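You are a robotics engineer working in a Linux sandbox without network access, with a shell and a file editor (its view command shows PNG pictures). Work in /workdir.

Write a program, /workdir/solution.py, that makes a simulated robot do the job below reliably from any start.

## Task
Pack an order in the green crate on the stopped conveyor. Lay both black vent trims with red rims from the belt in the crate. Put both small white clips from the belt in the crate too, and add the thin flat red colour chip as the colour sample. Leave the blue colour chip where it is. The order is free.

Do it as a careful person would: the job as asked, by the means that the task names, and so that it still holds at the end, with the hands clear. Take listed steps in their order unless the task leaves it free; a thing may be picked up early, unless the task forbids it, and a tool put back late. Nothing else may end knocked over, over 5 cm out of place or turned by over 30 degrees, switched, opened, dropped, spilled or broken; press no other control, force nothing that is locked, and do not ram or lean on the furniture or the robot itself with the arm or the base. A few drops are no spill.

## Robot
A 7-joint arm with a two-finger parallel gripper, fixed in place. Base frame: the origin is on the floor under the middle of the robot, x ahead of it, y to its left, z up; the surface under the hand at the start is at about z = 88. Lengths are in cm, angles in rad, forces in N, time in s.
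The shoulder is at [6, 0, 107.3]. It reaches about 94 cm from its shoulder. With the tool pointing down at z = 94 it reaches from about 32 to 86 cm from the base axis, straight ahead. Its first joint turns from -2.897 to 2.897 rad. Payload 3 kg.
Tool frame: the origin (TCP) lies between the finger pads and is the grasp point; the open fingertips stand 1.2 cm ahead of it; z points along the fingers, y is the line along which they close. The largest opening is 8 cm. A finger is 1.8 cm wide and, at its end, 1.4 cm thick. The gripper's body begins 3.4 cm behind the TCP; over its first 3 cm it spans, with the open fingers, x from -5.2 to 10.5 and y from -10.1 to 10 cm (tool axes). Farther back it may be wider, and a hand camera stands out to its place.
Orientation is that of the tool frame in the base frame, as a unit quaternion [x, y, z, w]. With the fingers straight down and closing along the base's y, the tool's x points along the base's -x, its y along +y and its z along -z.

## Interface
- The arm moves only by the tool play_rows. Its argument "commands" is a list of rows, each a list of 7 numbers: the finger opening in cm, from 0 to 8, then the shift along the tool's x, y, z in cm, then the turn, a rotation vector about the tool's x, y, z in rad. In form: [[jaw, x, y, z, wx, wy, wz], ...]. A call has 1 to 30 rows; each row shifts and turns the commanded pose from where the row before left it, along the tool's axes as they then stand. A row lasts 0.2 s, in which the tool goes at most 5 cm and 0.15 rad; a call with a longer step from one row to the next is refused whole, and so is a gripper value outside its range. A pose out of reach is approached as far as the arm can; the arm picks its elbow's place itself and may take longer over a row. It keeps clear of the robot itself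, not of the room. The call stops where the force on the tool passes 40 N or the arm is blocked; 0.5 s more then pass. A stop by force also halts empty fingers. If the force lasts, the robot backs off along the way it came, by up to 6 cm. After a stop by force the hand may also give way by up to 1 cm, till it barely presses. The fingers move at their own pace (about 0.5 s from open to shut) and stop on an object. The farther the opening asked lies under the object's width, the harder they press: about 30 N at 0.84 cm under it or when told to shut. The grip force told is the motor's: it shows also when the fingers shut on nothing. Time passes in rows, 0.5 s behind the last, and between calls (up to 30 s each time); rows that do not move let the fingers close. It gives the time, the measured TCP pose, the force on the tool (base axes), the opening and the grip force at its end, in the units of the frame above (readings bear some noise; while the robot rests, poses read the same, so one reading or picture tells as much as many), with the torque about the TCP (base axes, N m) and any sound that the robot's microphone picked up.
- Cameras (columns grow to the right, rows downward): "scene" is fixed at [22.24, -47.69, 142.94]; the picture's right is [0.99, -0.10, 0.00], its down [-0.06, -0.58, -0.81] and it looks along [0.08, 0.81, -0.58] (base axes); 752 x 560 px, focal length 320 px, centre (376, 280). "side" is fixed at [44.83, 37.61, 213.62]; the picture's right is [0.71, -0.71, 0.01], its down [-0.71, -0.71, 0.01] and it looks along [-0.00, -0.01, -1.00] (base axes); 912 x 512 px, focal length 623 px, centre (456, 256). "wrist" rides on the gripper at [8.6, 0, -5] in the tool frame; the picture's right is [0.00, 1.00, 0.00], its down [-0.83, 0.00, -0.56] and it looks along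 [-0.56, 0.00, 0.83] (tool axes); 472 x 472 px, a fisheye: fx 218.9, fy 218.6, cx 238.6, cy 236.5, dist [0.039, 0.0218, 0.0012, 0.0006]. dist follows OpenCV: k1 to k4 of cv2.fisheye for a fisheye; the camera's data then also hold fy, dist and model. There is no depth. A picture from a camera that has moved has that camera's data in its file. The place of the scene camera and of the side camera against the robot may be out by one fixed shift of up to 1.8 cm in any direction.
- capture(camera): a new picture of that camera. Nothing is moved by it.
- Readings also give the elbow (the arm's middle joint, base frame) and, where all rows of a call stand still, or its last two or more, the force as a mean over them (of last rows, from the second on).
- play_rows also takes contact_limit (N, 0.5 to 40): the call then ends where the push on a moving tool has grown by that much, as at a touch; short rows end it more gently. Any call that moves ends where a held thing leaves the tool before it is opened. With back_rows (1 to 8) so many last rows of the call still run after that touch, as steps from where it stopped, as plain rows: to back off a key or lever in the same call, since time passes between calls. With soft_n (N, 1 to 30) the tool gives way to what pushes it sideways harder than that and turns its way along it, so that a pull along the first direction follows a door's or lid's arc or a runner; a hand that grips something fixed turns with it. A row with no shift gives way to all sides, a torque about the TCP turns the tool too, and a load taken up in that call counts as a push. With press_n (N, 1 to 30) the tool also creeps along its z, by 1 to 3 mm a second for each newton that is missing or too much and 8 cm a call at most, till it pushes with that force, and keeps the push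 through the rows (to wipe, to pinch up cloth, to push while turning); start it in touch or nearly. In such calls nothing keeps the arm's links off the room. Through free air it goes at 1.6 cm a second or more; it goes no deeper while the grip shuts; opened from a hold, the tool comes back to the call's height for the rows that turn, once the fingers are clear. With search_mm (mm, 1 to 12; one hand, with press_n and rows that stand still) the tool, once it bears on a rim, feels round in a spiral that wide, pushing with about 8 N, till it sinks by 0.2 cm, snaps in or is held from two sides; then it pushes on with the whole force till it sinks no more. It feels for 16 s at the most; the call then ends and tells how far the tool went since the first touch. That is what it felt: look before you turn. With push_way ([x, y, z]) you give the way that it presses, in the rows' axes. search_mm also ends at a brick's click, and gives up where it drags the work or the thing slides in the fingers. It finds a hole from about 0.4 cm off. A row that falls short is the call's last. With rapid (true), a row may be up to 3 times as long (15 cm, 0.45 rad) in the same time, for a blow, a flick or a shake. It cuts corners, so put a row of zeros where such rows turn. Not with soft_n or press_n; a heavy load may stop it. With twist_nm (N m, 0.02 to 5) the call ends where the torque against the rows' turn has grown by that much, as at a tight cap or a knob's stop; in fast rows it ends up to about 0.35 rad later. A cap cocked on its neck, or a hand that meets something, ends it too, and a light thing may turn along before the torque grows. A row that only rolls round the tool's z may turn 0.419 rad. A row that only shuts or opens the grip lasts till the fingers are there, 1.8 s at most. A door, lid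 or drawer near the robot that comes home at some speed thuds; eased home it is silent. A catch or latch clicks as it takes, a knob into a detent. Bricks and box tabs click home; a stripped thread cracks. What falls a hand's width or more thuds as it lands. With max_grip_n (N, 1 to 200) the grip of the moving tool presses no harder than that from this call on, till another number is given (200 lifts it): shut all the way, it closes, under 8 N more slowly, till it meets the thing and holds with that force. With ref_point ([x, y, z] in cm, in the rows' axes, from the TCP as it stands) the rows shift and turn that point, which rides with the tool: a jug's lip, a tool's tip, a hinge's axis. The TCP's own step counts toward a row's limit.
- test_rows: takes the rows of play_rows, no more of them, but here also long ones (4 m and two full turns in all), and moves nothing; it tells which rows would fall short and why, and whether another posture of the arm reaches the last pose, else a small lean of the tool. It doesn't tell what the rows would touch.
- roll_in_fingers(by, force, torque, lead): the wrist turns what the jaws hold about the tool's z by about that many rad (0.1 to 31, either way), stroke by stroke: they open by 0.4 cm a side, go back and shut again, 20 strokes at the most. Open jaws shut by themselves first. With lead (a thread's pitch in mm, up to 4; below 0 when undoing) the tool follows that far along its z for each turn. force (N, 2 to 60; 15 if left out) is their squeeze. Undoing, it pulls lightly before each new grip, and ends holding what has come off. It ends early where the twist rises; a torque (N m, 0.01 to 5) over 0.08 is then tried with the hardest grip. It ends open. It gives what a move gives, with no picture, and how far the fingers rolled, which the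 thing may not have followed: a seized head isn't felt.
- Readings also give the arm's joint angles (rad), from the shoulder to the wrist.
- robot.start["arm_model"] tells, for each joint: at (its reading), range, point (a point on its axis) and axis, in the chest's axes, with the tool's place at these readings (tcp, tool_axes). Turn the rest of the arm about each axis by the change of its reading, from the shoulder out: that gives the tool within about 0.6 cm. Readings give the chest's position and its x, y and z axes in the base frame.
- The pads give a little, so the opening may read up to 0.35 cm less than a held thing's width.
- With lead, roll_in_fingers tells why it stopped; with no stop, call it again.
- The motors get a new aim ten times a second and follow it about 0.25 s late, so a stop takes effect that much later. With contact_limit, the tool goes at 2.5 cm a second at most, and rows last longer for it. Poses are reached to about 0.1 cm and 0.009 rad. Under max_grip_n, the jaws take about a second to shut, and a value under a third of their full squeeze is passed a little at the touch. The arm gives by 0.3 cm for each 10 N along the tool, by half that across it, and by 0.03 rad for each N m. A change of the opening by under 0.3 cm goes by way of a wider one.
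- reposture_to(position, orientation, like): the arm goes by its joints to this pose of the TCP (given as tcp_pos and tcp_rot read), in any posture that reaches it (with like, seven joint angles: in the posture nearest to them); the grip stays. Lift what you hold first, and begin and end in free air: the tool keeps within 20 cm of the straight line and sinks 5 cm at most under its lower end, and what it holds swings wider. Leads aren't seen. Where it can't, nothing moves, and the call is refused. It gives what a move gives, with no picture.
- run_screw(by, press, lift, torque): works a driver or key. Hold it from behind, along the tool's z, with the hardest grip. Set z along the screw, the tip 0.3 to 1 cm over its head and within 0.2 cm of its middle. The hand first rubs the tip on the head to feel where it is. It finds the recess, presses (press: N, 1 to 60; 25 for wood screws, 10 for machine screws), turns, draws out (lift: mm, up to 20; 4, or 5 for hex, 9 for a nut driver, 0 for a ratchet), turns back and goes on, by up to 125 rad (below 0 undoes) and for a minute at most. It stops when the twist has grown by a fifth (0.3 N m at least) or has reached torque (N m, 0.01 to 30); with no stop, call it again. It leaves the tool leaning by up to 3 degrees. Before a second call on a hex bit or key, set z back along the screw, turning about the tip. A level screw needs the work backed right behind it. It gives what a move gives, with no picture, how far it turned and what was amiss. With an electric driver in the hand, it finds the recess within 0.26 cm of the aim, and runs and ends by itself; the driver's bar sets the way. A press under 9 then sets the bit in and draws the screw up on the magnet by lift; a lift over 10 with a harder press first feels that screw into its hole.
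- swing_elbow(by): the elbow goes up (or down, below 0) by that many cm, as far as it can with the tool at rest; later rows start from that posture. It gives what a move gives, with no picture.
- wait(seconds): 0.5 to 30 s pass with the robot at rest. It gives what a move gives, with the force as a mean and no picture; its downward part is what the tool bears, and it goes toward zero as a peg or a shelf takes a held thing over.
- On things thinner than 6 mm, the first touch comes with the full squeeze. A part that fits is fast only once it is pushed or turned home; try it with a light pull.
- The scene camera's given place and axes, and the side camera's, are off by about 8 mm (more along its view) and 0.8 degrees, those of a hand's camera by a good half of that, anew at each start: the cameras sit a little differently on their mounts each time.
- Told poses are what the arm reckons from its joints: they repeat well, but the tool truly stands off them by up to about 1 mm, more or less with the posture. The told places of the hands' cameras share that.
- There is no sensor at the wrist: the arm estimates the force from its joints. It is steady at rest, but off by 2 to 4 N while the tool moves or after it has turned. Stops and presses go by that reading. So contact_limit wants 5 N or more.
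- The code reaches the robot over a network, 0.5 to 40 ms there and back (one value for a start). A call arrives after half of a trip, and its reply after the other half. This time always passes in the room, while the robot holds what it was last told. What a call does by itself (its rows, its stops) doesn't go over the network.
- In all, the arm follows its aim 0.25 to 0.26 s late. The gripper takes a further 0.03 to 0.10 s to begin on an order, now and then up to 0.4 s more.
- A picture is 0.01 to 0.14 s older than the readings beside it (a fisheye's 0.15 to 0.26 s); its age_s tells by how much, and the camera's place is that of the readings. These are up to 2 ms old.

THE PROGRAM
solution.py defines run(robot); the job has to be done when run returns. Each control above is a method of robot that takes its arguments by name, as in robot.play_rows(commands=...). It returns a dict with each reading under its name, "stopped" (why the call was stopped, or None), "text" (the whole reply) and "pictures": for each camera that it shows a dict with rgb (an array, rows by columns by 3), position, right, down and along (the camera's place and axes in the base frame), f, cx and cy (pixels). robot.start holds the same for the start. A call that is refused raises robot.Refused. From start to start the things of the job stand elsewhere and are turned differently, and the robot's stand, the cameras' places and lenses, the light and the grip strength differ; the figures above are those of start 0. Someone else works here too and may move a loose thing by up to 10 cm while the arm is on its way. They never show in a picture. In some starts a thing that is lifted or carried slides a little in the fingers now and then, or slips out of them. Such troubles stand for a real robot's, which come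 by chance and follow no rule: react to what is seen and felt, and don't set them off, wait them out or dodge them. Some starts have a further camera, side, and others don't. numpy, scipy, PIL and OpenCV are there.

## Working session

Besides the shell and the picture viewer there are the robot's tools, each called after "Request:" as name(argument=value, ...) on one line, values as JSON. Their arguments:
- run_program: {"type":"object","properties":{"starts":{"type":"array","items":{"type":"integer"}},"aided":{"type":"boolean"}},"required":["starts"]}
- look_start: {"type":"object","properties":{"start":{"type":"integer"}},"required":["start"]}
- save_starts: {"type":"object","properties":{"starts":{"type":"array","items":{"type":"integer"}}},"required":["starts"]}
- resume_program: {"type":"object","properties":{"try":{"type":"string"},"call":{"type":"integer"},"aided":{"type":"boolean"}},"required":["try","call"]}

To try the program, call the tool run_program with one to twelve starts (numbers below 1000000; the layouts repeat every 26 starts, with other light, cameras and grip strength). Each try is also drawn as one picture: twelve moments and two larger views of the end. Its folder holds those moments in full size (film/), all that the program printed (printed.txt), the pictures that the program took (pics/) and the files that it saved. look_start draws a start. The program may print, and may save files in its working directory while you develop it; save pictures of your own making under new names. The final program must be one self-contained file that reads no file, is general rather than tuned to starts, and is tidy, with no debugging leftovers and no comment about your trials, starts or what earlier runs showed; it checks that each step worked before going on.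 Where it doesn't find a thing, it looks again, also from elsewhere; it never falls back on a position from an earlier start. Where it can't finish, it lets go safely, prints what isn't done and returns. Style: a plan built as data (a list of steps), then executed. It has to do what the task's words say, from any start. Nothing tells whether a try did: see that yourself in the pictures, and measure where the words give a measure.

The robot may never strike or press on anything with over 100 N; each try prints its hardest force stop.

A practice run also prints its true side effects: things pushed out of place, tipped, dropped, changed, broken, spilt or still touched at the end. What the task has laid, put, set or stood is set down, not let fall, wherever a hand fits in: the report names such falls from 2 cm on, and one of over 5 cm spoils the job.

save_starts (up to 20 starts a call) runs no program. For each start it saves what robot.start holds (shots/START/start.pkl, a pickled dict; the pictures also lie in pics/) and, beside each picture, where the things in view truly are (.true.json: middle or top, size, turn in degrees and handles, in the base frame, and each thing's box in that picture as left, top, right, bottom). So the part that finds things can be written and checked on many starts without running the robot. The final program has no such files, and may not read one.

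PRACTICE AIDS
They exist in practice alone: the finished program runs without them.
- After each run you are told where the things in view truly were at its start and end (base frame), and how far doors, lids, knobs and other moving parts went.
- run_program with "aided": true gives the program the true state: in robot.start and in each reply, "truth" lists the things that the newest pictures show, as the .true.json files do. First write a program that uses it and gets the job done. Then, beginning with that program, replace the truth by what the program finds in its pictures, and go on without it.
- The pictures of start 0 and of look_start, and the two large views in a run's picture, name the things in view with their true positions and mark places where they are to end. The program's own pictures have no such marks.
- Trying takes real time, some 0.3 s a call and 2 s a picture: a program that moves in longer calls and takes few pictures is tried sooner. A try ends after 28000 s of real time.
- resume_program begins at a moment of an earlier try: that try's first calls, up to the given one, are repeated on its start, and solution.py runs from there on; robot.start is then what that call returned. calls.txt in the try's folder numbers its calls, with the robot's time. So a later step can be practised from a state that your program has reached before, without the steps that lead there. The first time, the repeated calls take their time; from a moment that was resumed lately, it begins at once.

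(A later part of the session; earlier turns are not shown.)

```bash
cd /workdir/dev; tail -c +29001 /tmp/a.txt; cat p6_arm.py dbg.py
```

```text
t:
                after.things = [thing for thing in after.things if thing not in blockers]
                hauled = min(trims_merit(after), haul.approach(room).margin + 0.5) - drawback
                best, merit = (haul, hauled) if hauled > merit else (best, merit)
    return best

# ---------------------------------------------------------------- moving
class Trouble(Exception):
    """Something did not work out; the step that met it may be tried anew."""


# Manners of moving: the longest shift and turn of a row, and the push at which the move ends.
FREE = dict(step=4.5, turn=0.13)
LADEN = dict(step=2.6, turn=0.08)
SLOW = dict(step=1.2, turn=0.04)
WARY = dict(step=0.5, turn=0.03, contact_limit=9)
FEELING = dict(step=0.14, turn=0.01, contact_limit=5.5)
HAULING = dict(step=0.5, turn=0.03, contact_limit=28)
DRAGGING = dict(step=0.4, turn=0.02, press_n=10)
EMPTY = 0.15        # shut fingers that are nearer together than this hold nothing


class Arm:
    def __init__(self, robot):
        self.robot, self.opening = robot, 8.0
        self.shoulder = np.add(robot.start["chest position"], robot.start["arm_model"]["point"][1])
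        self._note(robot.start)

    def _note(self, reply):
        self.pose = rigid(reply["tcp_pos"], Rotation.from_quat(reply["tcp_rot"]).as_matrix())
        self.gap, self.elbow = reply["finger_gap"], np.array(reply["elbow"])
        away, (x, y, z) = self.pose[:3, 3] - self.shoulder, self.pose[:3, :3].T
        rough = np.arctan2(away[1], away[0]) + np.pi - reply["joint angles"][6]
        yaw = rough + wrap(np.arctan2(y[0], -y[1]) - rough)
        self.stance = np.array([*self.pose[:3, 3], yaw, np.arctan2(x[2], -z[2])])
        return reply["stopped"]

    def _play(self, rows, **options):
        try:
            return self._note(self.robot.play_rows(commands=np.asarray(rows, float).tolist(), **options))
        except self.robot.Refused as refusal:
            raise Trouble(f"a move was refused ({refusal})") from refusal

    def move(self, goal, step, turn, **options):
        """Goes straight to a stance, gently at both ends; gives the reason if it was stopped."""
        start, span = self.stance, goal - self.stance
        steps = max(np.linalg.norm(span[:3]) / step, np.abs(span[3:]).sum() / turn)
        ramp = 2 if step > 1 and steps > 0.5 else 0
        calls = int(steps / 27) + 1
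        for call in range(calls):
            count = int(steps / calls) + 1 + ramp
            pace = np.minimum(np.minimum(np.arange(1, count + 1), np.arange(count, 0, -1)), ramp + 1)
            shares = (call + np.cumsum(pace) / pace.sum()) / calls
            poses = np.concatenate([[self.pose], tool_pose(start + shares[:, None] * span)])
            deltas = np.linalg.inv(poses[:-1]) @ poses[1:]
            rows = np.column_stack([np.full(count, self.opening), deltas[:, :3, 3],
                                    Rotation.from_matrix(deltas[:, :3, :3]).as_rotvec()])
            stop = self._play(rows, **options)
            if stop:
                return stop
        return None

    def error(self, goal):
        """How far the hand is from a stance, with its turn counted at 10 cm from the tool's axis."""
        return np.linalg.norm((goal - self.stance) * [1, 1, 1, 10, 10])

    def reach(self, goal, manner, within=1.0):
        """Goes to a stance and makes sure that it got there."""
        for _ in range(3):
            if self.error(goal) < 0.1:
                return
            stop = self.move(goal, **manner)
            if stop and self.error(goal) > within:
                raise Trouble(f"the arm was stopped ({stop.split(';')[0]})")
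            if self.error(goal) < within:
                return
        if self.error(goal) > within + 0.3:
            raise Trouble("the arm fell short of its goal")

    def feel_down(self, lowest, expected):
        """Sinks until it touches, and tells whether it did. A touch over the expected height is tried twice."""
        goal = backed(self.stance, lowest)
        touched = self.move(goal, **FEELING)
        if touched and self.stance[2] > expected:
            touched = self.move(goal, **FEELING)
        return bool(touched)

    def grip(self, opening):
        """Sets the fingers; a limit above their strength makes them shut slowly, yet with all their force."""
        self.opening = opening
        for _ in range(3):
            if not self._play([[opening, 0, 0, 0, 0, 0, 0]] * 2, max_grip_n=100):
                return

    def drag(self, stroke):
        """Presses on what the fingertips touch, and takes it along."""
        self._play([[self.opening, 0, 0, 0, 0, 0, 0]] * 3, press_n=DRAGGING["press_n"])
        self.move(self.stance + stroke, **DRAGGING)

    def raise_elbow(self, height):
        if self.elbow[2] < height - 1.0:
            with suppress(self.robot.Refused):
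                self._note(self.robot.swing_elbow(by=float(height - self.elbow[2])))

    def picture(self):
        return self.robot.capture(camera="wrist")["pictures"]["wrist"]


# ======== development only ========
import pickle as _pickle, time as _time, traceback as _tb
np.set_printoptions(precision=2, suppress=True, linewidth=200)
_LOG = open("log.txt", "w"); _DATA = []; _T0 = _time.time(); _PK = []
def _log(*a): print(*a, file=_LOG, flush=True)
class _Spy:
    def __init__(s, r): s._r = r; s.start = r.start; s.Refused = r.Refused; s.last = r.start; s.n = 0
    def __getattr__(s, name):
        def call(**k):
            o = getattr(s._r, name)(**k); s.n += 1
            if name == "capture":
                _DATA.append(dict(n=s.n, pic=o["pictures"][k["camera"]], truth=o.get("truth"), p=s.last["tcp_pos"], rot=s.last["tcp_rot"], step=_STEP[0], gap=s.last["finger_gap"]))
                _log(s.n, "capture", len(_DATA) - 1, [(t["name"].split()[-1], t["centre"], t["yaw"], t["tilt"]) for t in o.get("truth") or [] if "yaw" in t and "centre" in t])
            elif "tcp_pos" in o:
                s.last = o
                _log(s.n, name[:5], len(k.get("commands", [])), k.get("contact_limit", ""), "t%.0f" % o["time"], o["tcp_pos"], "F", o["wrist_force"], "gap", o["finger_gap"], o["grasp_force"], "q", np.round(o["joint angles"], 1), o["stopped"] or "", ("| " + o["text"][:400].replace("\n", " ")) if o["stopped"] and "contact" not in o["stopped"] else "", o.get("sound", ""))
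                if k.get("contact_limit") == 28 and _PROBE:
                    q = s._r.capture(camera="scene"); s.n += 1
                    _log("   probe", [(t["centre"], t["yaw"], t["tilt"]) for t in q.get("truth") or [] if "crate" in t["name"] and "centre" in t])
            return o
        return call
_STEP = [""]; _PROBE = False
def _wrap(name):
    f = getattr(Packer, name)
    def g(self, *a, **k):
        if not _PK: _PK.append(self)
        _log(">>", name, "cpu%.0f" % _time.process_time(), *[x.kind.name + str(x.place) if isinstance(x, Thing) else ("m%.2f %s" % (x.margin, x.path[-1] if len(x.path) else "")) if isinstance(x, Approach) else x.name if isinstance(x, Kind) else x for x in a if not callable(x) and not isinstance(x, (list, View, tuple, set))])
        if name not in ("notice", "notice_crate"): _STEP[0] = name
        try: r = f(self, *a, **k)
        except Trouble as t:
            if not getattr(t, "told", 0): _log("!! trouble", name, t)
            t.told = 1; raise
        R = self.room
        if name in ("notice",): _log("   things", [(t.kind.name[:5], *np.round(t.place, 2).tolist(), round(float(np.degrees(yaw_of(t.pose))), 1)) for t in R.things])
        if name in ("notice_crate",) and R.crate is not None: _log("   crate", R.crate[:2, 3], "%.1f" % np.degrees(yaw_of(R.crate)))
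        if name in ("sag", "drag"): _log("   ->", np.round(np.array(r, float), 2))
        if name in ("spot_in_crate", "locate") or (name == "sight" and a[0] in R.fallen):
            t = a[0]; _log("   at", t.seen, t.pose[:3, 3], "crate", R.in_crate_frame(t.place), "yaw %.0f tilt %.0f" % (np.degrees(yaw_of(t.pose)), np.degrees(np.arccos(min(1, t.pose[2, 2])))), r is not None)
        if name in ("take_stock", "survey"): _log("   belt", R.belt, "rods", np.array(R.rods), "mount", self.mount)
        return r
    setattr(Packer, name, g)
    for st in PLAN:
        if st.action is f: st.action = g
for _n in [n for n in vars(Packer) if n[0] != "_" and n not in ("travel", "follow", "back_out", "look", "look_at", "look_along", "open_to", "go", "choose", "search", "interpret", "recover", "hover", "note_laid")]: _wrap(_n)
_DROPS = []; _SCEN = None
_lay = Packer.lay
def _lay2(self, approach, leeway=LEEWAY):
    key = (self.load.kind.name.split()[-1], len(self.room.in_crate(self.load.kind)))
    hit = [d for d in _DROPS if d[:2] == key]
    if hit and leeway == LEEWAY and approach.margin >= LEAST and self.room.outside_crate(approach.path[-1]) < 0:
        _DROPS.remove(hit[0]); d = hit[0][2]
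        S = between(plan_route(self.room, self.arm.stance, approach.path[0], self.arm.gap, self.load).path, 0.5)
        s = S[np.abs(np.linalg.norm(S[:, :2] - S[-1, :2], axis=1) - d).argmin()]
        self.travel(s); _log("## DROP", hit[0], "tcp", self.room.in_crate_frame(s), "load", self.room.in_crate_frame((self.arm.pose @ self.load.pose)[:2, 3]))
        self.arm.grip(self.arm.gap + 0.5); self.arm.grip(0.0)
        raise Trouble("test drop")
    return _lay(self, approach, leeway)
Packer.lay = _lay2
_run = run
def run(robot):
    if _SCEN: _DROPS.extend(_SCEN(np.random.default_rng(int(abs(sum(robot.start["pictures"]["scene"]["position"])) * 1000)))); print(_DROPS)
    try: _run(_Spy(robot))
    except Exception:
        _log(_tb.format_exc()); print(_tb.format_exc()[-250:])
    finally:
        pk = _PK[0]
        _pickle.dump(dict(views=_DATA, mount=pk.mount, belt=(pk.room.belt.facing, pk.room.belt.distance)), open("data.pkl", "wb"))
        print("real %.0f cpu %.0f" % (_time.time() - _T0, _time.process_time()))
```

Request:
run_program(starts=[200,201,203,205], aided=true)

```text
start 200: the program ran to its end; ended at 697 s after 296 calls; force stops 0; side effects: none; picture: runs/030_start200/film.png
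truly, at the start (base frame, cm): white trim clip middle [18.7, 39.3, 89.1], turned -46.0 degrees; green crate middle [72.8, 2.8, 94.0], turned -16.0 degrees; white trim clip middle [9.5, 48.2, 89.1], turned -108.0 degrees; red colour chip middle [23.5, 47.2, 88.1], turned 80.0 degrees; red-rimmed vent trim middle [25.4, 67.0, 89.0], turned -135.0 degrees; good crate top [72.8, 2.8, 88.4], turned -16.0 degrees; red-rimmed vent trim middle [41.3, 33.7, 89.0], turned -48.0 degrees
truly, at the end (base frame, cm): white trim clip middle [64.0, -3.9, 89.5], turned 49.0 degrees; green crate middle [72.3, 1.8, 94.0], turned -11.0 degrees; white trim clip middle [61.0, 5.5, 89.5], turned -109.0 degrees; red colour chip middle [74.9, 8.8, 88.6], turned 169.0 degrees; red-rimmed vent trim middle [76.9, 4.3, 91.7], turned -102.0 degrees; good crate top [72.3, 1.8, 88.4], turned -11.0 degrees; red-rimmed vent trim middle [76.9, 3.8, 89.6], turned -102.0 degrees
truly, parts that move: conveyor speed dial turns from 0 (shut) to 270 (open) degrees: 135 at the start, 135 to 135 on the way, 135 at the end; conveyor ramp dial turns from 0 (shut) to 270 (open) degrees: 100 at the start, 100 to 100 on the way, 100 at the end
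[('trim', 0, 25), ('trim', 1, 22)]
add the red chip: the red chip has slipped
add the red chip: the arm was stopped (stopped in row 11: the held thing left the tool)
lay both vent trims in the crate: test drop
lay both vent trims in the crate: the vent trim hung askew
lay both vent trims in the crate: the vent trim hung askew
lay both vent trims in the crate: the vent trim hung askew
lay both vent trims in the crate: the vent trim hung askew
lay both vent trims in the crate: the arm was stopped (stopped in row 14: the force on the tool changed by as much as was asked)
lay both vent trims in the crate: test drop
The order is packed.
real 1073 cpu 89

start 201: the program ran to its end; ended at 839 s after 350 calls; force stops 2, the hardest at 40 N; side effects: trim was dropped, not set down; red-rimmed vent trim was let fall 11 cm into its place; picture: runs/030_start201/film.png
truly, at the start (base frame, cm): white trim clip middle [33.8, 33.2, 89.1], turned 89.0 degrees; green crate middle [74.7, 1.8, 94.0], turned -3.0 degrees; white trim clip middle [6.6, 50.8, 89.1], turned -137.0 degrees; red colour chip middle [38.1, 38.8, 88.1], turned 154.0 degrees; red-rimmed vent trim middle [29.5, 56.4, 89.0], turned -18.0 degrees; good crate top [74.7, 1.8, 88.4], turned -3.0 degrees; red-rimmed vent trim middle [48.0, 28.4, 89.0], turned -45.0 degrees; blue colour chip middle [16.1, 67.4, 88.1], turned -45.0 degrees
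truly, at the end (base frame, cm): white trim clip middle [63.0, 4.2, 89.5], turned -122.0 degrees; green crate middle [74.7, 1.7, 94.0], turned -3.0 degrees; white trim clip middle [62.9, -2.7, 89.5], turned 84.0 degrees; red colour chip middle [69.3, 9.6, 88.5], turned 177.0 degrees; red-rimmed vent trim middle [46.5, 17.3, 89.0], turned -56.0 degrees; good crate top [74.7, 1.7, 88.4], turned -3.0 degrees; red-rimmed vent trim middle [73.2, -2.3, 89.8], turned 124.0 degrees
truly, parts that move: conveyor speed dial turns from 0 (shut) to 270 (open) degrees: 135 at the start, 135 to 135 on the way, 135 at the end; conveyor ramp dial turns from 0 (shut) to 270 (open) degrees: 100 at the start, 100 to 100 on the way, 100 at the end; conveyor direction switch turns from -20 (shut) to 20 (open) degrees: -20 at the start, -20 to -20 on the way, -20 at the end; conveyor run switch turns from -20 (shut) to 20 (open) degrees: 20 at the start, 20 to 20 on the way, 20 at the end; conveyor power switch turns from -12 (shut) to 12 (open) degrees: -12 at the start, -12 to -12 on the way, -12 at the end
[('trim', 0, 10), ('trim', 1, 29)]
put both clips in the crate: the arm was stopped (stopped in row 22: the held thing left the tool)
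add the red chip: the arm was stopped (stopped in row 17: the held thing left the tool)
lay both vent trims in the crate: test drop
lay both vent trims in the crate: the fallen vent trim is not seen
lay both vent trims in the crate: the fallen vent trim is not seen
lay both vent trims in the crate: the fallen vent trim is not seen
lay both vent trims in the crate: the fallen vent trim is not seen
lay both vent trims in the crate: the fallen vent trim is not seen
lay both vent trims in the crate: the arm was stopped (stopped in row 10: the force on the tool passed its limit at 40 N (the readings are from after the stop))
lay both vent trims in the crate: the arm was stopped (stopped in row 15: the held thing left the tool)
lay both vent trims in the crate: the arm was stopped (stopped in row 9: the force on the tool changed by as much as was asked)
lay both vent trims in the crate: the arm was stopped (stopped in row 10: the force on the tool passed its limit at 40 N (the readings are from after the stop))
lay both vent trims in the crate: the arm was stopped (stopped in row 14: the held thing left the tool)
lay both vent trims in the crate: the fingertips did not come down right at the vent trim
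lay both vent trims in the crate: the fingertips did not come down right at the vent trim
lay both vent trims in the crate: the fingertips did not come down right at the vent trim
Could not lay both vent trims in the crate.
make up what is missing: the vent trim hung askew
make up what is missing: the vent trim hung askew
make up what is missing: the arm was stopped (stopped in row 15: the held thing left the tool)
make up what is missing: the vent trim hung askew
make up what is missing: the vent trim hung askew
make up what is missing: the arm was stopped (stopped in row 3: the held thing left the tool)
Could not make up what is missing.
Not done: 2 of 2 vent trim(s) not seen laid in the crate
real 1308 cpu 150

start 203: the program ran to its end; ended at 809 s after 349 calls; force stops 0; side effects: none; picture: runs/030_start203/film.png
truly, at the start (base frame, cm): white trim clip middle [22.8, 46.1, 89.1], turned 12.0 degrees; green crate middle [62.5, 19.9, 94.0], turned 123.0 degrees; white trim clip middle [10.7, 73.5, 89.1], turned -126.0 degrees; red colour chip middle [45.4, 60.0, 88.1], turned 54.0 degrees; red-rimmed vent trim middle [21.3, 61.7, 89.0], turned -43.0 degrees; good crate top [62.5, 19.9, 88.4], turned 123.0 degrees; red-rimmed vent trim middle [35.1, 39.9, 89.0], turned 135.0 degrees
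truly, at the end (base frame, cm): white trim clip middle [59.3, 11.6, 89.5], turned -98.0 degrees; green crate middle [62.8, 19.5, 94.0], turned 123.0 degrees; white trim clip middle [60.5, 13.6, 89.5], turned 88.0 degrees; red colour chip middle [69.4, 21.4, 88.5], turned 122.0 degrees; red-rimmed vent trim middle [67.3, 17.9, 92.4], turned 32.0 degrees; good crate top [62.8, 19.5, 88.4], turned 123.0 degrees; red-rimmed vent trim middle [65.9, 15.5, 90.8], turned -157.0 degrees
truly, parts that move: conveyor speed dial turns from 0 (shut) to 270 (open) degrees: 135 at the start, 135 to 135 on the way, 135 at the end; conveyor ramp dial turns from 0 (shut) to 270 (open) degrees: 100 at the start, 100 to 100 on the way, 100 at the end
[('trim', 0, 19), ('trim', 1, 9)]
put both clips in the crate: the fingers missed the white clip
lay both vent trims in the crate: test drop
lay both vent trims in the crate: the arm was stopped (stopped in row 10: the force on the tool changed by as much as was asked)
lay both vent trims in the crate: the arm was stopped (stopped in row 12: the force on the tool changed by as much as was asked)
lay both vent trims in the crate: the arm fell short of its goal
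lay both vent trims in the crate: the arm fell short of its goal
lay both vent trims in the crate: the arm fell short of its goal
lay both vent trims in the crate: the arm fell short of its goal
lay both vent trims in the crate: the arm fell short of its goal
lay both vent trims in the crate: the arm fell short of its goal
lay both vent trims in the crate: the arm fell short of its goal
lay both vent trims in the crate: the fingertips did not come down right at the vent trim
lay both vent trims in the crate: the arm was stopped (stopped in row 12: the held thing left the tool)
lay both vent trims in the crate: the vent trim hung askew
lay both vent trims in the crate: the vent trim hung askew
Could not lay both vent trims in the crate.
make up what is missing: the vent trim hung askew
make up what is missing: the vent trim hung askew
make up what is missing: the vent trim hung askew
make up what is missing: test drop
The order is packed.
real 1212 cpu 115

start 205: the program ran to its end; ended at 430 s after 177 calls; force stops 0; side effects: none; picture: runs/030_start205/film.png
truly, at the start (base frame, cm): white trim clip middle [35.1, 52.5, 89.1], turned 72.0 degrees; green crate middle [71.0, 7.9, 94.0], turned 137.0 degrees; white trim clip middle [23.6, 49.5, 89.1], turned 120.0 degrees; red colour chip middle [42.6, 64.0, 88.1], turned -17.0 degrees; red-rimmed vent trim middle [12.4, 60.8, 89.0], turned -47.0 degrees; good crate top [71.0, 7.9, 88.4], turned 137.0 degrees; red-rimmed vent trim middle [47.6, 39.4, 89.0], turned 178.0 degrees
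truly, at the end (base frame, cm): white trim clip middle [60.8, 14.6, 89.5], turned -109.0 degrees; green crate middle [71.0, 7.9, 94.0], turned 137.0 degrees; white trim clip middle [65.6, 20.6, 89.5], turned -87.0 degrees; red colour chip middle [71.9, 17.2, 88.6], turned -44.0 degrees; red-rimmed vent trim middle [73.3, 4.1, 91.4], turned 45.0 degrees; good crate top [71.0, 7.9, 88.4], turned 137.0 degrees; red-rimmed vent trim middle [73.5, 4.7, 89.5], turned -138.0 degrees
truly, parts that move: conveyor speed dial turns from 0 (shut) to 270 (open) degrees: 135 at the start, 135 to 135 on the way, 135 at the end; conveyor ramp dial turns from 0 (shut) to 270 (open) degrees: 100 at the start, 100 to 100 on the way, 100 at the end
[('trim', 0, 5), ('trim', 1, 24)]
lay both vent trims in the crate: the vent trim has slipped
lay both vent trims in the crate: test drop
The order is packed.
real 678 cpu 69
```

```bash
cd /workdir; for s in 200 201; do echo == $s; grep -E '^(##|!!|   at|   ->|>> (lay|drag|take|locate|note_loss))' runs/030_start$s/log.txt | cut -c1-170; done
```

```text
== 200
>> take_stock cpu14 0
>> take cpu29 white clip[18.01 39.59] None
>> lay cpu33 m1.12 [55.48  0.18 89.97  1.29  0.  ] 2.8
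   at True [55.3   0.26 88.4 ] crate [-7.22 -7.15] yaw 0 tilt 0 False
>> take cpu34 white clip[ 8.96 48.59] None
>> lay cpu37 m1.32 [53.15 10.18 90.    6.01  0.  ] 2.8
   at True [53.  10.2 88.4] crate [-12.11   1.67] yaw 0 tilt 0 False
>> take cpu38 red chip[23.41 47.21] None
!! trouble take the red chip has slipped
>> note_loss cpu39
>> take cpu40 red chip[23.3  47.26] None
!! trouble take the arm was stopped (stopped in row 11: the held thing left the tool)
>> note_loss cpu41
>> take cpu43 red chip[23.42 47.35] None
>> lay cpu45 m1.10 [67.15 11.8  89.59  4.43  0.  ] 2.8
   at True [67.2  11.94 88.4 ] crate [1.03 7.26] yaw 164 tilt 0 False
>> take cpu47 vent trim[41.02 33.99]
   -> -0.06
## DROP ('trim', 0, 25) tcp [-30.15   9.87] load [-24.26  18.67]
!! trouble pack test drop
>> note_loss cpu48
>> take cpu52 vent trim[45.78 29.34]
!! trouble take the vent trim hung askew
>> take cpu57 vent trim[45.93 29.3 ]
!! trouble take the vent trim hung askew
>> take cpu59 vent trim[45.94 29.29]
!! trouble take the vent trim hung askew
>> take cpu63 vent trim[45.96 29.04]
   -> 7.97
!! trouble take the vent trim hung askew
>> take cpu67 vent trim[46.12 28.85]
   -> 5.49
!! trouble set_down the arm was stopped (stopped in row 14: the force on the tool changed by as much as was asked)
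>> lay cpu68 m2.76 [34.52 23.16 89.81  5.5   0.  ] 7
>> take cpu71 vent trim[41.44 31.07]
   -> -0.09
>> lay cpu72 m1.50 [57.28  6.64 90.19  4.58  0.  ] 2.8
   at True [67.38  5.69 88.4 ] crate [3.95 2.81] yaw -102 tilt 0 False
>> take cpu78 vent trim[25.08 67.18]
   -> 0.13
## DROP ('trim', 1, 22) tcp [-20.19  21.11] load [-13.9  29.5]
!! trouble pack test drop
>> note_loss cpu79
>> take cpu84 vent trim[54.6  34.78]
   -> 0.24
>> lay cpu85 m1.57 [57.29  6.64 92.18  4.58  0.  ] 2.8
   at True [67.69  6.1  90.64] crate [3.75 3.33] yaw -103 tilt 0 False
== 201
>> take_stock cpu14 0
>> take cpu25 white clip[33.69 33.23] None
>> lay cpu31 m1.32 [63.17  4.36 89.97  6.22  0.  ] 2.8
   at True [62.97  4.38 88.4 ] crate [12.18 -1.82] yaw 0 tilt 0 False
>> take cpu31 white clip[ 6.71 50.68] None
>> lay cpu36 m0.92 [62.89  0.15 89.98  6.22  0.  ] 2.8
!! trouble lay the arm was stopped (stopped in row 22: the held thing left the tool)
>> note_loss cpu36
>> take cpu38 white clip[28.54 31.34] None
>> lay cpu43 m0.92 [62.89  0.15 89.97  6.22  0.  ] 2.8
   at True [62.61  0.66 88.4 ] crate [12.3   1.92] yaw 0 tilt 0 False
>> take cpu44 red chip[38.01 38.84] None
!! trouble take the arm was stopped (stopped in row 17: the held thing left the tool)
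>> note_loss cpu45
>> take cpu46 red chip[37.84 38.62] None
>> lay cpu48 m1.48 [69.39  8.17 89.63  4.65  0.  ] 2.8
   at True [69.25  9.77 88.4 ] crate [ 6.26 -7.57] yaw 177 tilt 0 False
>> take cpu51 vent trim[47.88 28.44]
   -> 0.13
## DROP ('trim', 0, 10) tcp [16.55 -6.71] load [  6.94 -10.96]
!! trouble pack test drop
>> note_loss cpu52
>> locate cpu53 vent trim[68.76 13.23]
!! trouble locate the fallen vent trim is not seen
>> locate cpu55 vent trim[68.76 13.23]
!! trouble locate the fallen vent trim is not seen
>> locate cpu57 vent trim[68.76 13.23]
!! trouble locate the fallen vent trim is not seen
>> locate cpu59 vent trim[68.76 13.23]
!! trouble locate the fallen vent trim is not seen
>> locate cpu61 vent trim[68.76 13.23]
!! trouble locate the fallen vent trim is not seen
>> take cpu65 vent trim[29.37 56.46]
   -> 0.23
>> lay cpu67 m0.72 [67.5  -1.   90.23  1.45  0.  ] 2.8
!! trouble set_down the arm was stopped (stopped in row 10: the force on the tool passed its limit at 40 N (the readings are from after the stop))
>> lay cpu67 m3.14 [43.56 18.31 89.83  2.36  0.  ] 7
>> take cpu69 vent trim[50.41 26.22]
!! trouble take the arm was stopped (stopped in row 15: the held thing left the tool)
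>> note_loss cpu70
>> take cpu74 vent trim[48.68 24.7 ]
   -> 0.14
>> lay cpu76 m0.35 [66.79 -2.76 90.23  1.57  0.  ] 2.8
!! trouble set_down the arm was stopped (stopped in row 9: the force on the tool changed by as much as was asked)
>> lay cpu76 m3.15 [43.56 18.31 89.83  2.36  0.  ] 7
>> take cpu79 vent trim[50.47 26.28]
   -> 0.05
>> lay cpu81 m0.89 [67.54 -0.4  90.26  1.45  0.  ] 2.8
!! trouble set_down the arm was stopped (stopped in row 10: the force on the tool passed its limit at 40 N (the readings are from after the stop))
>> lay cpu81 m3.06 [43.56 18.31 89.86  2.36  0.  ] 7
!! trouble lay the arm was stopped (stopped in row 14: the held thing left the tool)
>> note_loss cpu81
>> locate cpu83 vent trim[52.78 24.5 ]
   at True [54.03 18.44 94.8 ] crate [ 22.56 -14.99] yaw -46 tilt 60 False
>> take cpu88 vent trim[54.03 18.44]
   at True [54.24 18.22 94.8 ] crate [ 22.34 -14.79] yaw -44 tilt 60 True
!! trouble take the fingertips did not come down right at the vent trim
>> locate cpu91 vent trim[54.24 18.22]
   at True [53.74 19.61 94.31] crate [ 27.09 -16.25] yaw -49 tilt 54 False
>> take cpu97 vent trim[53.74 19.61]
   at True [53.86 19.6  94.21] crate [ 26.97 -16.25] yaw -50 tilt 54 True
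!! trouble take the fingertips did not come down right at the vent trim
>> locate cpu100 vent trim[53.86 19.6 ]
   at True [53.62 20.1  93.76] crate [ 22.47 -16.89] yaw -49 tilt 53 False
>> take cpu106 vent trim[53.62 20.1 ]
   at True [53.72 19.68 94.2 ] crate [ 22.34 -16.48] yaw -45 tilt 53 True
   at True [53.63 19.72 94.17] crate [ 22.43 -16.51] yaw -46 tilt 52 True
!! trouble take the fingertips did not come down right at the vent trim
   at False [53.64 19.7  94.17] crate [ 22.43 -16.51] yaw -45 tilt 52 False
   at False [53.72 19.6  94.17] crate [ 22.43 -16.51] yaw -45 tilt 52 False
   at False [53.01 19.82 94.17] crate [ 22.43 -16.51] yaw -45 tilt 52 False
>> take cpu127 vent trim[51.73 22.01]
   -> 7.74
!! trouble take the vent trim hung askew
>> take cpu130 vent trim[52.09 21.7 ]
   -> 7.16
!! trouble take the vent trim hung askew
>> take cpu135 vent trim[52.04 21.8 ]
!! trouble take the arm was stopped (stopped in row 15: the held thing left the tool)
>> note_loss cpu136
>> take cpu139 vent trim[50.24 20.83]
   -> 7.33
!! trouble take the vent trim hung askew
>> take cpu144 vent trim[50.37 20.76]
   -> 9.64
!! trouble take the vent trim hung askew
>> take cpu148 vent trim[50.58 20.53]
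!! trouble set_down the arm was stopped (stopped in row 3: the held thing left the tool)
>> note_loss cpu149
```

View /workdir/runs/030_start201/film.png

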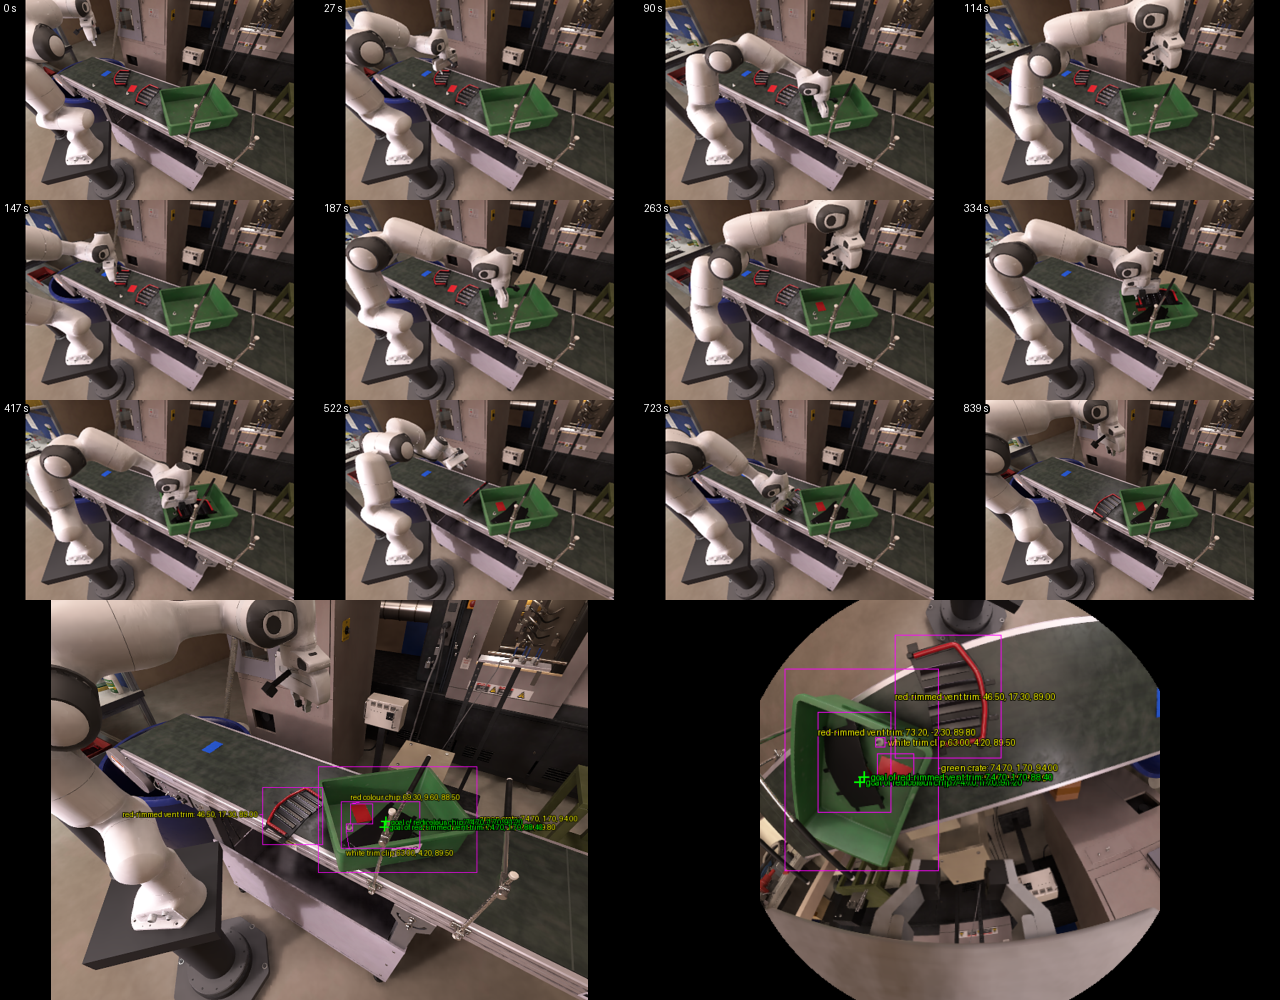

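```bash
cd /workdir; cat dev/show.sh dev/ld.py; awk '/## DROP .*0, 25/{f=1} f' runs/030_start200/log.txt | cut -c1-230 | head -75
```

```text
#!/bin/bash
# show.sh rundir from to [width]: lines between call numbers
grep -v '^       \[' /workdir/runs/$1/log.txt | grep -v '^>> notice' | grep -v '^>> sight' | grep -v '^[0-9]* capture' | sed -e "s/np.float64//g; s/'//g; s/, /,/g; s/play_ //; s/stopped in row \([0-9]*\): the force on the tool changed.*/TOUCH\1/; s/stopped in row \([0-9]*\): the force on the tool passed.*/FORCE\1/; s/cpu[0-9]* //" | { [ -n "$Q" ] && cat || sed 's/ q \[[^]]*\]//'; } | awk -v a=${2:-0} -v b=${3:-999} '/^[0-9]+ /{n=$1} n>=a&&n<=b' | cut -c1-${4:-170}
from sol import *
import pickle
def load(run):
    d=pickle.load(open(f'/workdir/runs/{run}/data.pkl','rb'))
    belt=Belt(*d['belt'])
    for v in d['views']: v['view']=View(v['pic'],d['mount'])
    return d['views'],belt
def tr(v,name): return [t for t in v['truth'] if name in t['name'] and 'yaw' in t]
def sheet(imgs,path,cols=4,scale=1):
    imgs=[np.asarray(i).astype(np.uint8) for i in imgs]
    while len(imgs)%cols: imgs.append(imgs[0]*0)
    s=np.vstack([np.hstack(imgs[i:i+cols]) for i in range(0,len(imgs),cols)])
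    cv2.imwrite(path,cv2.resize(s,None,fx=scale,fy=scale,interpolation=cv2.INTER_AREA)[...,::-1])
## DROP ('trim', 0, 25) tcp [-30.15   9.87] load [-24.26  18.67]
132 play_ 2  t309 [38.05, 23.22, 106.02] F [-1.0, 0.4, -0.2] gap 1.79 0.0 q [ 0.6 -0.5  0.   2.6  0.   1.  -1.6]   
133 play_ 2  t310 [38.05, 23.22, 106.02] F [-1.1, 0.4, -0.4] gap 0.0 30.5 q [ 0.6 -0.5  0.   2.6  0.   1.  -1.6]   
!! trouble pack test drop
>> note_loss cpu48
134 play_ 2  t311 [38.05, 23.22, 106.02] F [-1.1, 0.5, -0.4] gap 2.58 0.0 q [ 0.6 -0.5  0.   2.6  0.   1.  -1.6]   
135 play_ 15  t315 [47.79, 31.16, 124.97] F [0.1, -2.2, 1.2] gap 2.58 0.1 q [ 0.4 -0.1  0.3  1.7  0.   1.5 -0. ]   
136 capture 26 [('clip', [55.7, 0.1, 89.5], 45.0, 0), ('crate', [64.4, 5.0, 94.0], -16.0, 0), ('clip', [53.5, 9.8, 89.5], -116.0, 0), ('chip', [67.5, 11.6, 88.5], 164.0, 0), ('trim', [25.4, 67.0, 89.0], -135.0, 0), ('trim', [46.1,
>> notice cpu48
   things [('vent ', 45.78, 29.34, -72.8), ('vent ', 25.08, 67.18, -135.0), ('blue ', 9.35, 73.93, 136.4)]
>> pack cpu50 vent trim 2 1
>> take cpu52 vent trim[45.78 29.34]
137 play_ 2  t319 [47.75, 31.18, 124.96] F [-1.0, -2.4, 0.7] gap 2.58 0.1 q [ 0.4 -0.1  0.3  1.7  0.   1.5 -0. ]   
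>> sight cpu52 vent trim[45.78 29.34] [ 36.26  24.83 106.     5.08   0.  ]
138 play_ 13  t322 [36.37, 24.87, 105.93] F [0.3, -1.5, -0.2] gap 2.58 0.0 q [ 0.6 -0.5  0.1  2.6  0.1  1.  -1.3]   
139 capture 27 [('clip', [55.7, 0.1, 89.5], 45.0, 0), ('crate', [64.4, 5.0, 94.0], -16.0, 0), ('clip', [53.5, 9.8, 89.5], -116.0, 0), ('chip', [67.5, 11.6, 88.5], 164.0, 0), ('trim', [25.4, 67.0, 89.0], -135.0, 0), ('trim', [46.1,
>> notice cpu52
   things [('vent ', 45.93, 29.3, -72.1), ('vent ', 25.08, 67.18, -135.0), ('blue ', 9.35, 73.93, 136.4)]
140 play_ 1  t325 [36.48, 24.62, 106.0] F [-0.3, -0.4, -0.9] gap 2.58 0.0 q [ 0.6 -0.5  0.1  2.6  0.1  1.  -1.3]   
141 play_ 8  t327 [36.49, 24.63, 92.89] F [0.1, -2.4, -0.6] gap 2.58 0.1 q [ 0.6 -0.2  0.1  2.7  0.   0.6 -1.3]   
142 play_ 5 9 t328 [36.46, 24.68, 90.38] F [-0.1, 1.9, 0.8] gap 2.58 0.1 q [ 0.6 -0.1  0.1  2.7  0.   0.5 -1.3]   
143 play_ 7 5.5 t330 [36.45, 24.66, 89.78] F [0.4, -1.5, 0.7] gap 2.58 0.0 q [ 0.6 -0.1  0.1  2.7  0.   0.5 -1.3] stopped in row 6: the force on the tool changed by as much as was asked; the commanded pose now lies on the row's li
144 play_ 2  t331 [36.46, 24.67, 89.81] F [1.2, -0.7, 0.1] gap 1.29 39.0 q [ 0.6 -0.1  0.1  2.7  0.   0.5 -1.3]   
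145 play_ 16  t335 [36.49, 24.63, 106.08] F [-2.1, 1.1, -4.4] gap 1.6 38.8 q [ 0.6 -0.5  0.1  2.6  0.1  1.  -1.3]   
>> set_down cpu53
146 play_ 15 9 t338 [36.53, 24.69, 98.84] F [2.9, -2.9, -1.7] gap 1.52 38.8 q [ 0.6 -0.4  0.1  2.7  0.1  0.8 -1.3]   
147 play_ 26 5.5 t344 [36.45, 24.69, 95.42] F [-1.0, 0.1, -3.7] gap 1.37 39.2 q [ 0.6 -0.3  0.1  2.7  0.1  0.7 -1.3]   
148 play_ 26 5.5 t350 [36.48, 24.7, 91.93] F [-0.4, 1.7, -1.4] gap 1.25 38.9 q [ 0.6 -0.2  0.1  2.7  0.   0.6 -1.3]   
149 play_ 26 5.5 t353 [36.57, 24.79, 90.6] F [-0.9, 0.3, -0.9] gap 1.25 38.6 q [ 0.6 -0.1  0.1  2.7  0.1  0.6 -1.3] stopped in row 12: the force on the tool changed by as much as was asked; the commanded pose now lies on the row's
150 play_ 21 5.5 t354 [36.57, 24.79, 90.59] F [-0.4, 0.3, -0.3] gap 1.25 38.9 q [ 0.6 -0.1  0.1  2.7  0.1  0.6 -1.3] stopped in row 3: the force on the tool changed by as much as was asked; the commanded pose now lies on the row's
151 play_ 2  t355 [36.57, 24.78, 90.6] F [0.2, 0.1, 0.7] gap 2.55 0.0 q [ 0.6 -0.1  0.1  2.7  0.1  0.6 -1.3]   
!! trouble take the vent trim hung askew
152 play_ 8  t357 [36.4, 24.58, 106.1] F [-0.4, 0.9, 1.3] gap 2.55 0.0 q [ 0.6 -0.5  0.1  2.6  0.1  1.  -1.3]   
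>> pack cpu53 vent trim 2 2
>> look_at_crate cpu53 2
153 play_ 18  t361 [67.01, -4.95, 125.02] F [-0.3, -0.1, 1.6] gap 2.55 0.0 q [ 0.   0.2 -0.1  1.4  0.   1.6 -0. ]   
154 capture 28 [('clip', [55.6, -0.1, 89.5], 45.0, 0), ('crate', [64.3, 4.9, 94.0], -15.0, 0), ('clip', [53.3, 9.6, 89.5], -116.0, 0), ('chip', [67.3, 11.6, 88.5], 164.0, 0), ('trim', [25.4, 67.0, 89.0], -135.0, 0), ('trim', [46.2
>> notice_crate cpu53
   crate [64.48  4.88] -15.6
>> take cpu57 vent trim[45.93 29.3 ]
155 play_ 2  t365 [67.0, -4.91, 125.0] F [-0.1, -0.2, 2.1] gap 2.55 0.0 q [ 0.   0.2 -0.1  1.4  0.   1.6 -0. ]   
>> sight cpu57 vent trim[45.93 29.3 ] [ 36.48  24.66 106.     5.1    0.  ]
156 play_ 18  t369 [36.63, 24.65, 105.89] F [1.3, -1.0, -0.4] gap 2.55 0.1 q [ 0.6 -0.5  0.1  2.6  0.1  1.  -1.3]   
157 capture 29 [('clip', [55.6, -0.1, 89.5], 45.0, 0), ('crate', [64.3, 4.9, 94.0], -15.0, 0), ('clip', [53.3, 9.6, 89.5], -116.0, 0), ('chip', [67.3, 11.6, 88.5], 164.0, 0), ('trim', [25.4, 67.0, 89.0], -135.0, 0), ('trim', [46.2
>> notice cpu57
   things [('vent ', 45.94, 29.29, -73.3), ('vent ', 25.08, 67.18, -135.0), ('blue ', 9.35, 73.93, 136.4)]
158 play_ 1  t371 [36.39, 24.91, 105.98] F [1.0, -1.3, 0.3] gap 2.55 0.1 q [ 0.6 -0.5  0.1  2.6  0.1  1.  -1.3]   
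159 play_ 8  t373 [36.43, 24.81, 92.83] F [1.4, 0.9, 2.6] gap 2.55 0.0 q [ 0.5 -0.2  0.1  2.7  0.1  0.6 -1.3]   
160 play_ 5 9 t374 [36.4, 24.87, 90.39] F [-0.3, 0.7, -0.1] gap 2.55 0.1 q [ 0.5 -0.1  0.1  2.7  0.   0.5 -1.3]   
161 play_ 7 5.5 t376 [36.41, 24.87, 89.76] F [-1.0, -0.6, 0.4] gap 2.55 0.0 q [ 0.5 -0.1  0.2  2.7  0.   0.5 -1.3] stopped in row 7: the force on the tool changed by as much as was asked; the commanded pose now lies on the row's l
162 play_ 2  t378 [36.42, 24.89, 89.79] F [-0.3, -1.0, 3.7] gap 1.29 39.1 q [ 0.5 -0.1  0.2  2.7  0.   0.5 -1.3]   
163 play_ 16  t381 [36.35, 24.84, 106.06] F [-0.6, 1.3, -6.8] gap 1.6 39.6 q [ 0.6 -0.5  0.1  2.6  0.1  1.  -1.3]   
>> set_down cpu57
164 play_ 15 9 t385 [36.38, 24.9, 98.8] F [0.0, -2.7, -0.2] gap 1.56 39.1 q [ 0.6 -0.4  0.1  2.7  0.1  0.8 -1.3]   
165 play_ 25 5.5 t390 [36.34, 24.84, 95.31] F [-2.0, -1.0, -4.7] gap 1.37 39.3 q [ 0.6 -0.3  0.1  2.7  0.1  0.7 -1.3]   
166 play_ 25 5.5 t396 [36.42, 25.0, 91.8] F [1.8, 0.8, -2.6] gap 1.25 39.1 q [ 0.6 -0.2  0.1  2.7  0.1  0.6 -1.3]   
167 play_ 25 5.5 t399 [36.38, 24.97, 90.59] F [0.6, 0.1, -1.8] gap 1.25 38.6 q [ 0.6 -0.2  0.1  2.7  0.1  0.5 -1.3] stopped in row 12: the force on the tool changed by as much as was asked; the commanded pose now lies on the row's
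168 play_ 21 5.5 t400 [36.35, 24.97, 90.6] F [1.9, 0.5, -2.3] gap 1.25 39.3 q [ 0.6 -0.2  0.1  2.7  0.1  0.5 -1.3] stopped in row 3: the force on the tool changed by as much as was asked; the commanded pose now lies on the row's l
169 play_ 2  t401 [36.43, 24.94, 90.59] F [1.0, -0.6, -1.6] gap 2.55 0.0 q [ 0.5 -0.2  0.1  2.7  0.   0.5 -1.3]   
!! trouble take the vent trim hung askew
170 play_ 8  t403 [36.29, 24.8, 106.03] F [-0.5, 1.2, 1.5] gap 2.55 0.0 q [ 0.6 -0.5  0.1  2.6  0.1  1.  -1.3]   
>> pack cpu57 vent trim 2 3
>> look_at_crate cpu57 3
171 play_ 16  t407 [70.48, 14.93, 125.05] F [-1.9, -0.9, 2.3] gap 2.55 0.1 q [ 0.2  0.4 -0.   1.1  0.   1.6 -0. ]   
172 capture 30 [('clip', [55.5, -0.3, 89.5], 46.0, 0), ('crate', [64.1, 4.7, 94.0], -15.0, 0), ('clip', [53.1, 9.4, 89.5], -115.0, 0), ('chip', [67.0, 11.4, 88.5], 165.0, 0), ('trim', [25.4, 67.0, 89.0], -135.0, 0), ('trim', [46.1
>> notice_crate cpu58
   crate [64.21  4.73] -15.0
>> take cpu59 vent trim[45.94 29.29]
173 play_ 2  t410 [70.5, 14.98, 125.01] F [-1.6, -0.5, 1.3] gap 2.55 0.2 q [ 0.2  0.4 -0.   1.1  0.   1.6 -0. ]   
>> sight cpu59 vent trim[45.94 29.29] [ 36.39  24.85 106.     5.07   0.  ]
174 play_ 16  t413 [36.48, 25.04, 106.1] F [1.0, 1.0, 2.0] gap 2.55 0.1 q [ 0.5 -0.5  0.1  2.6  0.1  1.  -1.3]   
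175 capture 31 [('clip', [55.5, -0.3, 89.5], 46.0, 0), ('crate', [64.1, 4.7, 94.0], -15.0, 0), ('clip', [53.1, 9.4, 89.5], -115.0, 0), ('chip', [67.0, 11.4, 88.5], 165.0, 0), ('trim', [25.4, 67.0, 89.0], -135.0, 0), ('trim', [46.1
>> notice cpu60
   things [('vent ', 45.96, 29.04, -74.0), ('vent ', 25.08, 67.18, -135.0), ('blue ', 9.35, 73.93, 136.4)]
176 play_ 1  t415 [36.37, 24.65, 105.98] F [-0.5, 1.6, 2.5] gap 2.55 0.1 q [ 0.5 -0.5  0.1  2.6  0.1  1.  -1.3]   
```

```bash
cd /workdir; for s in 203 205; do echo == $s; awk '/## DROP/{f=1} f' runs/030_start$s/log.txt | grep -E '^(##|!!|   at|   ->|>> (lay|drag|take|locate|note_loss))'  | cut -c1-170; done
```

```text
== 203
## DROP ('trim', 0, 19) tcp [25.49  1.26] load [17.94  8.64]
!! trouble pack test drop
>> note_loss cpu37
>> locate cpu38 vent trim[45.82 30.42]
   at True [48.23 28.26 93.46] crate [14.86  7.55] yaw 155 tilt 35 False
>> take cpu41 vent trim[48.23 28.26]
>> drag cpu41 vent trim[48.23 28.26]
!! trouble drag the arm was stopped (stopped in row 10: the force on the tool changed by as much as was asked)
>> locate cpu42 vent trim[48.23 28.26]
   at True [48.31 28.02 94.32] crate [14.41  7.44] yaw 154 tilt 34 False
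>> take cpu46 vent trim[48.31 28.02]
>> drag cpu46 vent trim[48.31 28.02]
!! trouble drag the arm was stopped (stopped in row 12: the force on the tool changed by as much as was asked)
>> locate cpu47 vent trim[48.31 28.02]
   at True [45.58 30.85 98.47] crate [18.52  8.22] yaw 160 tilt 6 False
>> take cpu51 vent trim[45.58 30.85]
   at True [45.58 30.85 98.47] crate [18.52  8.22] yaw 160 tilt 6 False
   at True [49.47 26.45 92.66] crate [12.72  7.35] yaw 150 tilt 36 True
>> drag cpu55 vent trim[49.47 26.45]
!! trouble drag the arm fell short of its goal
>> locate cpu60 vent trim[49.47 26.45]
   at True [38.41 34.04 91.49] crate [24.89 12.87] yaw 134 tilt 50 False
>> take cpu64 vent trim[38.41 34.04]
   at True [39.46 32.93 93.68] crate [23.39 12.59] yaw 135 tilt 52 True
   at True [39.46 33.   93.73] crate [23.44 12.55] yaw 135 tilt 53 True
!! trouble take the fingertips did not come down right at the vent trim
>> locate cpu69 vent trim[39.46 33.  ]
   at True [39.25 33.35 93.87] crate [23.82 12.8 ] yaw 135 tilt 52 False
>> take cpu74 vent trim[39.25 33.35]
   at True [39.35 32.95 93.72] crate [23.43 12.93] yaw 135 tilt 53 True
!! trouble take the arm was stopped (stopped in row 12: the held thing left the tool)
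>> note_loss cpu76
>> take cpu80 vent trim[38.26 36.21]
   -> 7.28
!! trouble take the vent trim hung askew
>> take cpu83 vent trim[38.3  36.28]
   -> 7.02
!! trouble take the vent trim hung askew
>> take cpu86 vent trim[38.14 36.23]
   -> inf
!! trouble take the vent trim hung askew
>> take cpu88 vent trim[38.17 36.11]
   -> 7.62
!! trouble take the vent trim hung askew
>> take cpu91 vent trim[38.11 36.03]
   -> inf
!! trouble take the vent trim hung askew
>> take cpu94 vent trim[37.92 35.98]
   -> 2.13
>> lay cpu95 m1.46 [60.88 26.33 90.27  3.77  0.  ] 2.8
   at True [67.61 17.97 89.64] crate [-3.79 -3.  ] yaw -148 tilt 0 False
>> take cpu99 vent trim[21.25 61.65]
   -> 0.54
## DROP ('trim', 1, 9) tcp [14.72  2.7 ] load [ 5.22 -1.76]
!! trouble pack test drop
>> note_loss cpu101
>> locate cpu102 vent trim[61.58 24.78]
   at True [61.82 25.45 91.26] crate [ 5.56 -2.21] yaw -129 tilt 15 False
>> take cpu106 vent trim[61.82 25.45]
>> drag cpu106 vent trim[61.82 25.45]
   at True [60.53 22.66 91.31] crate [3.92 0.39] yaw -140 tilt 12 True
   -> 1.0
   at True [60.59 22.74 91.51] crate [3.96 0.29] yaw -140 tilt 11 True
   -> 1.81
>> lay cpu112 m1.37 [62.43 27.07 93.46  3.65  0.  ] 2.8
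   at True [66.97 17.72 91.7 ] crate [-3.7  -2.42] yaw 32 tilt 0 False
== 205
## DROP ('trim', 1, 24) tcp [30.09  5.35] load [21.57 -1.07]
!! trouble pack test drop
>> note_loss cpu60
>> take cpu65 vent trim[56.34 34.23]
   -> 0.46
>> lay cpu66 m1.34 [66.44 12.08 92.02  3.89  0.  ] 2.8
   at True [73.18  3.96 90.83] crate [-4.29  1.5 ] yaw 44 tilt 0 False
```

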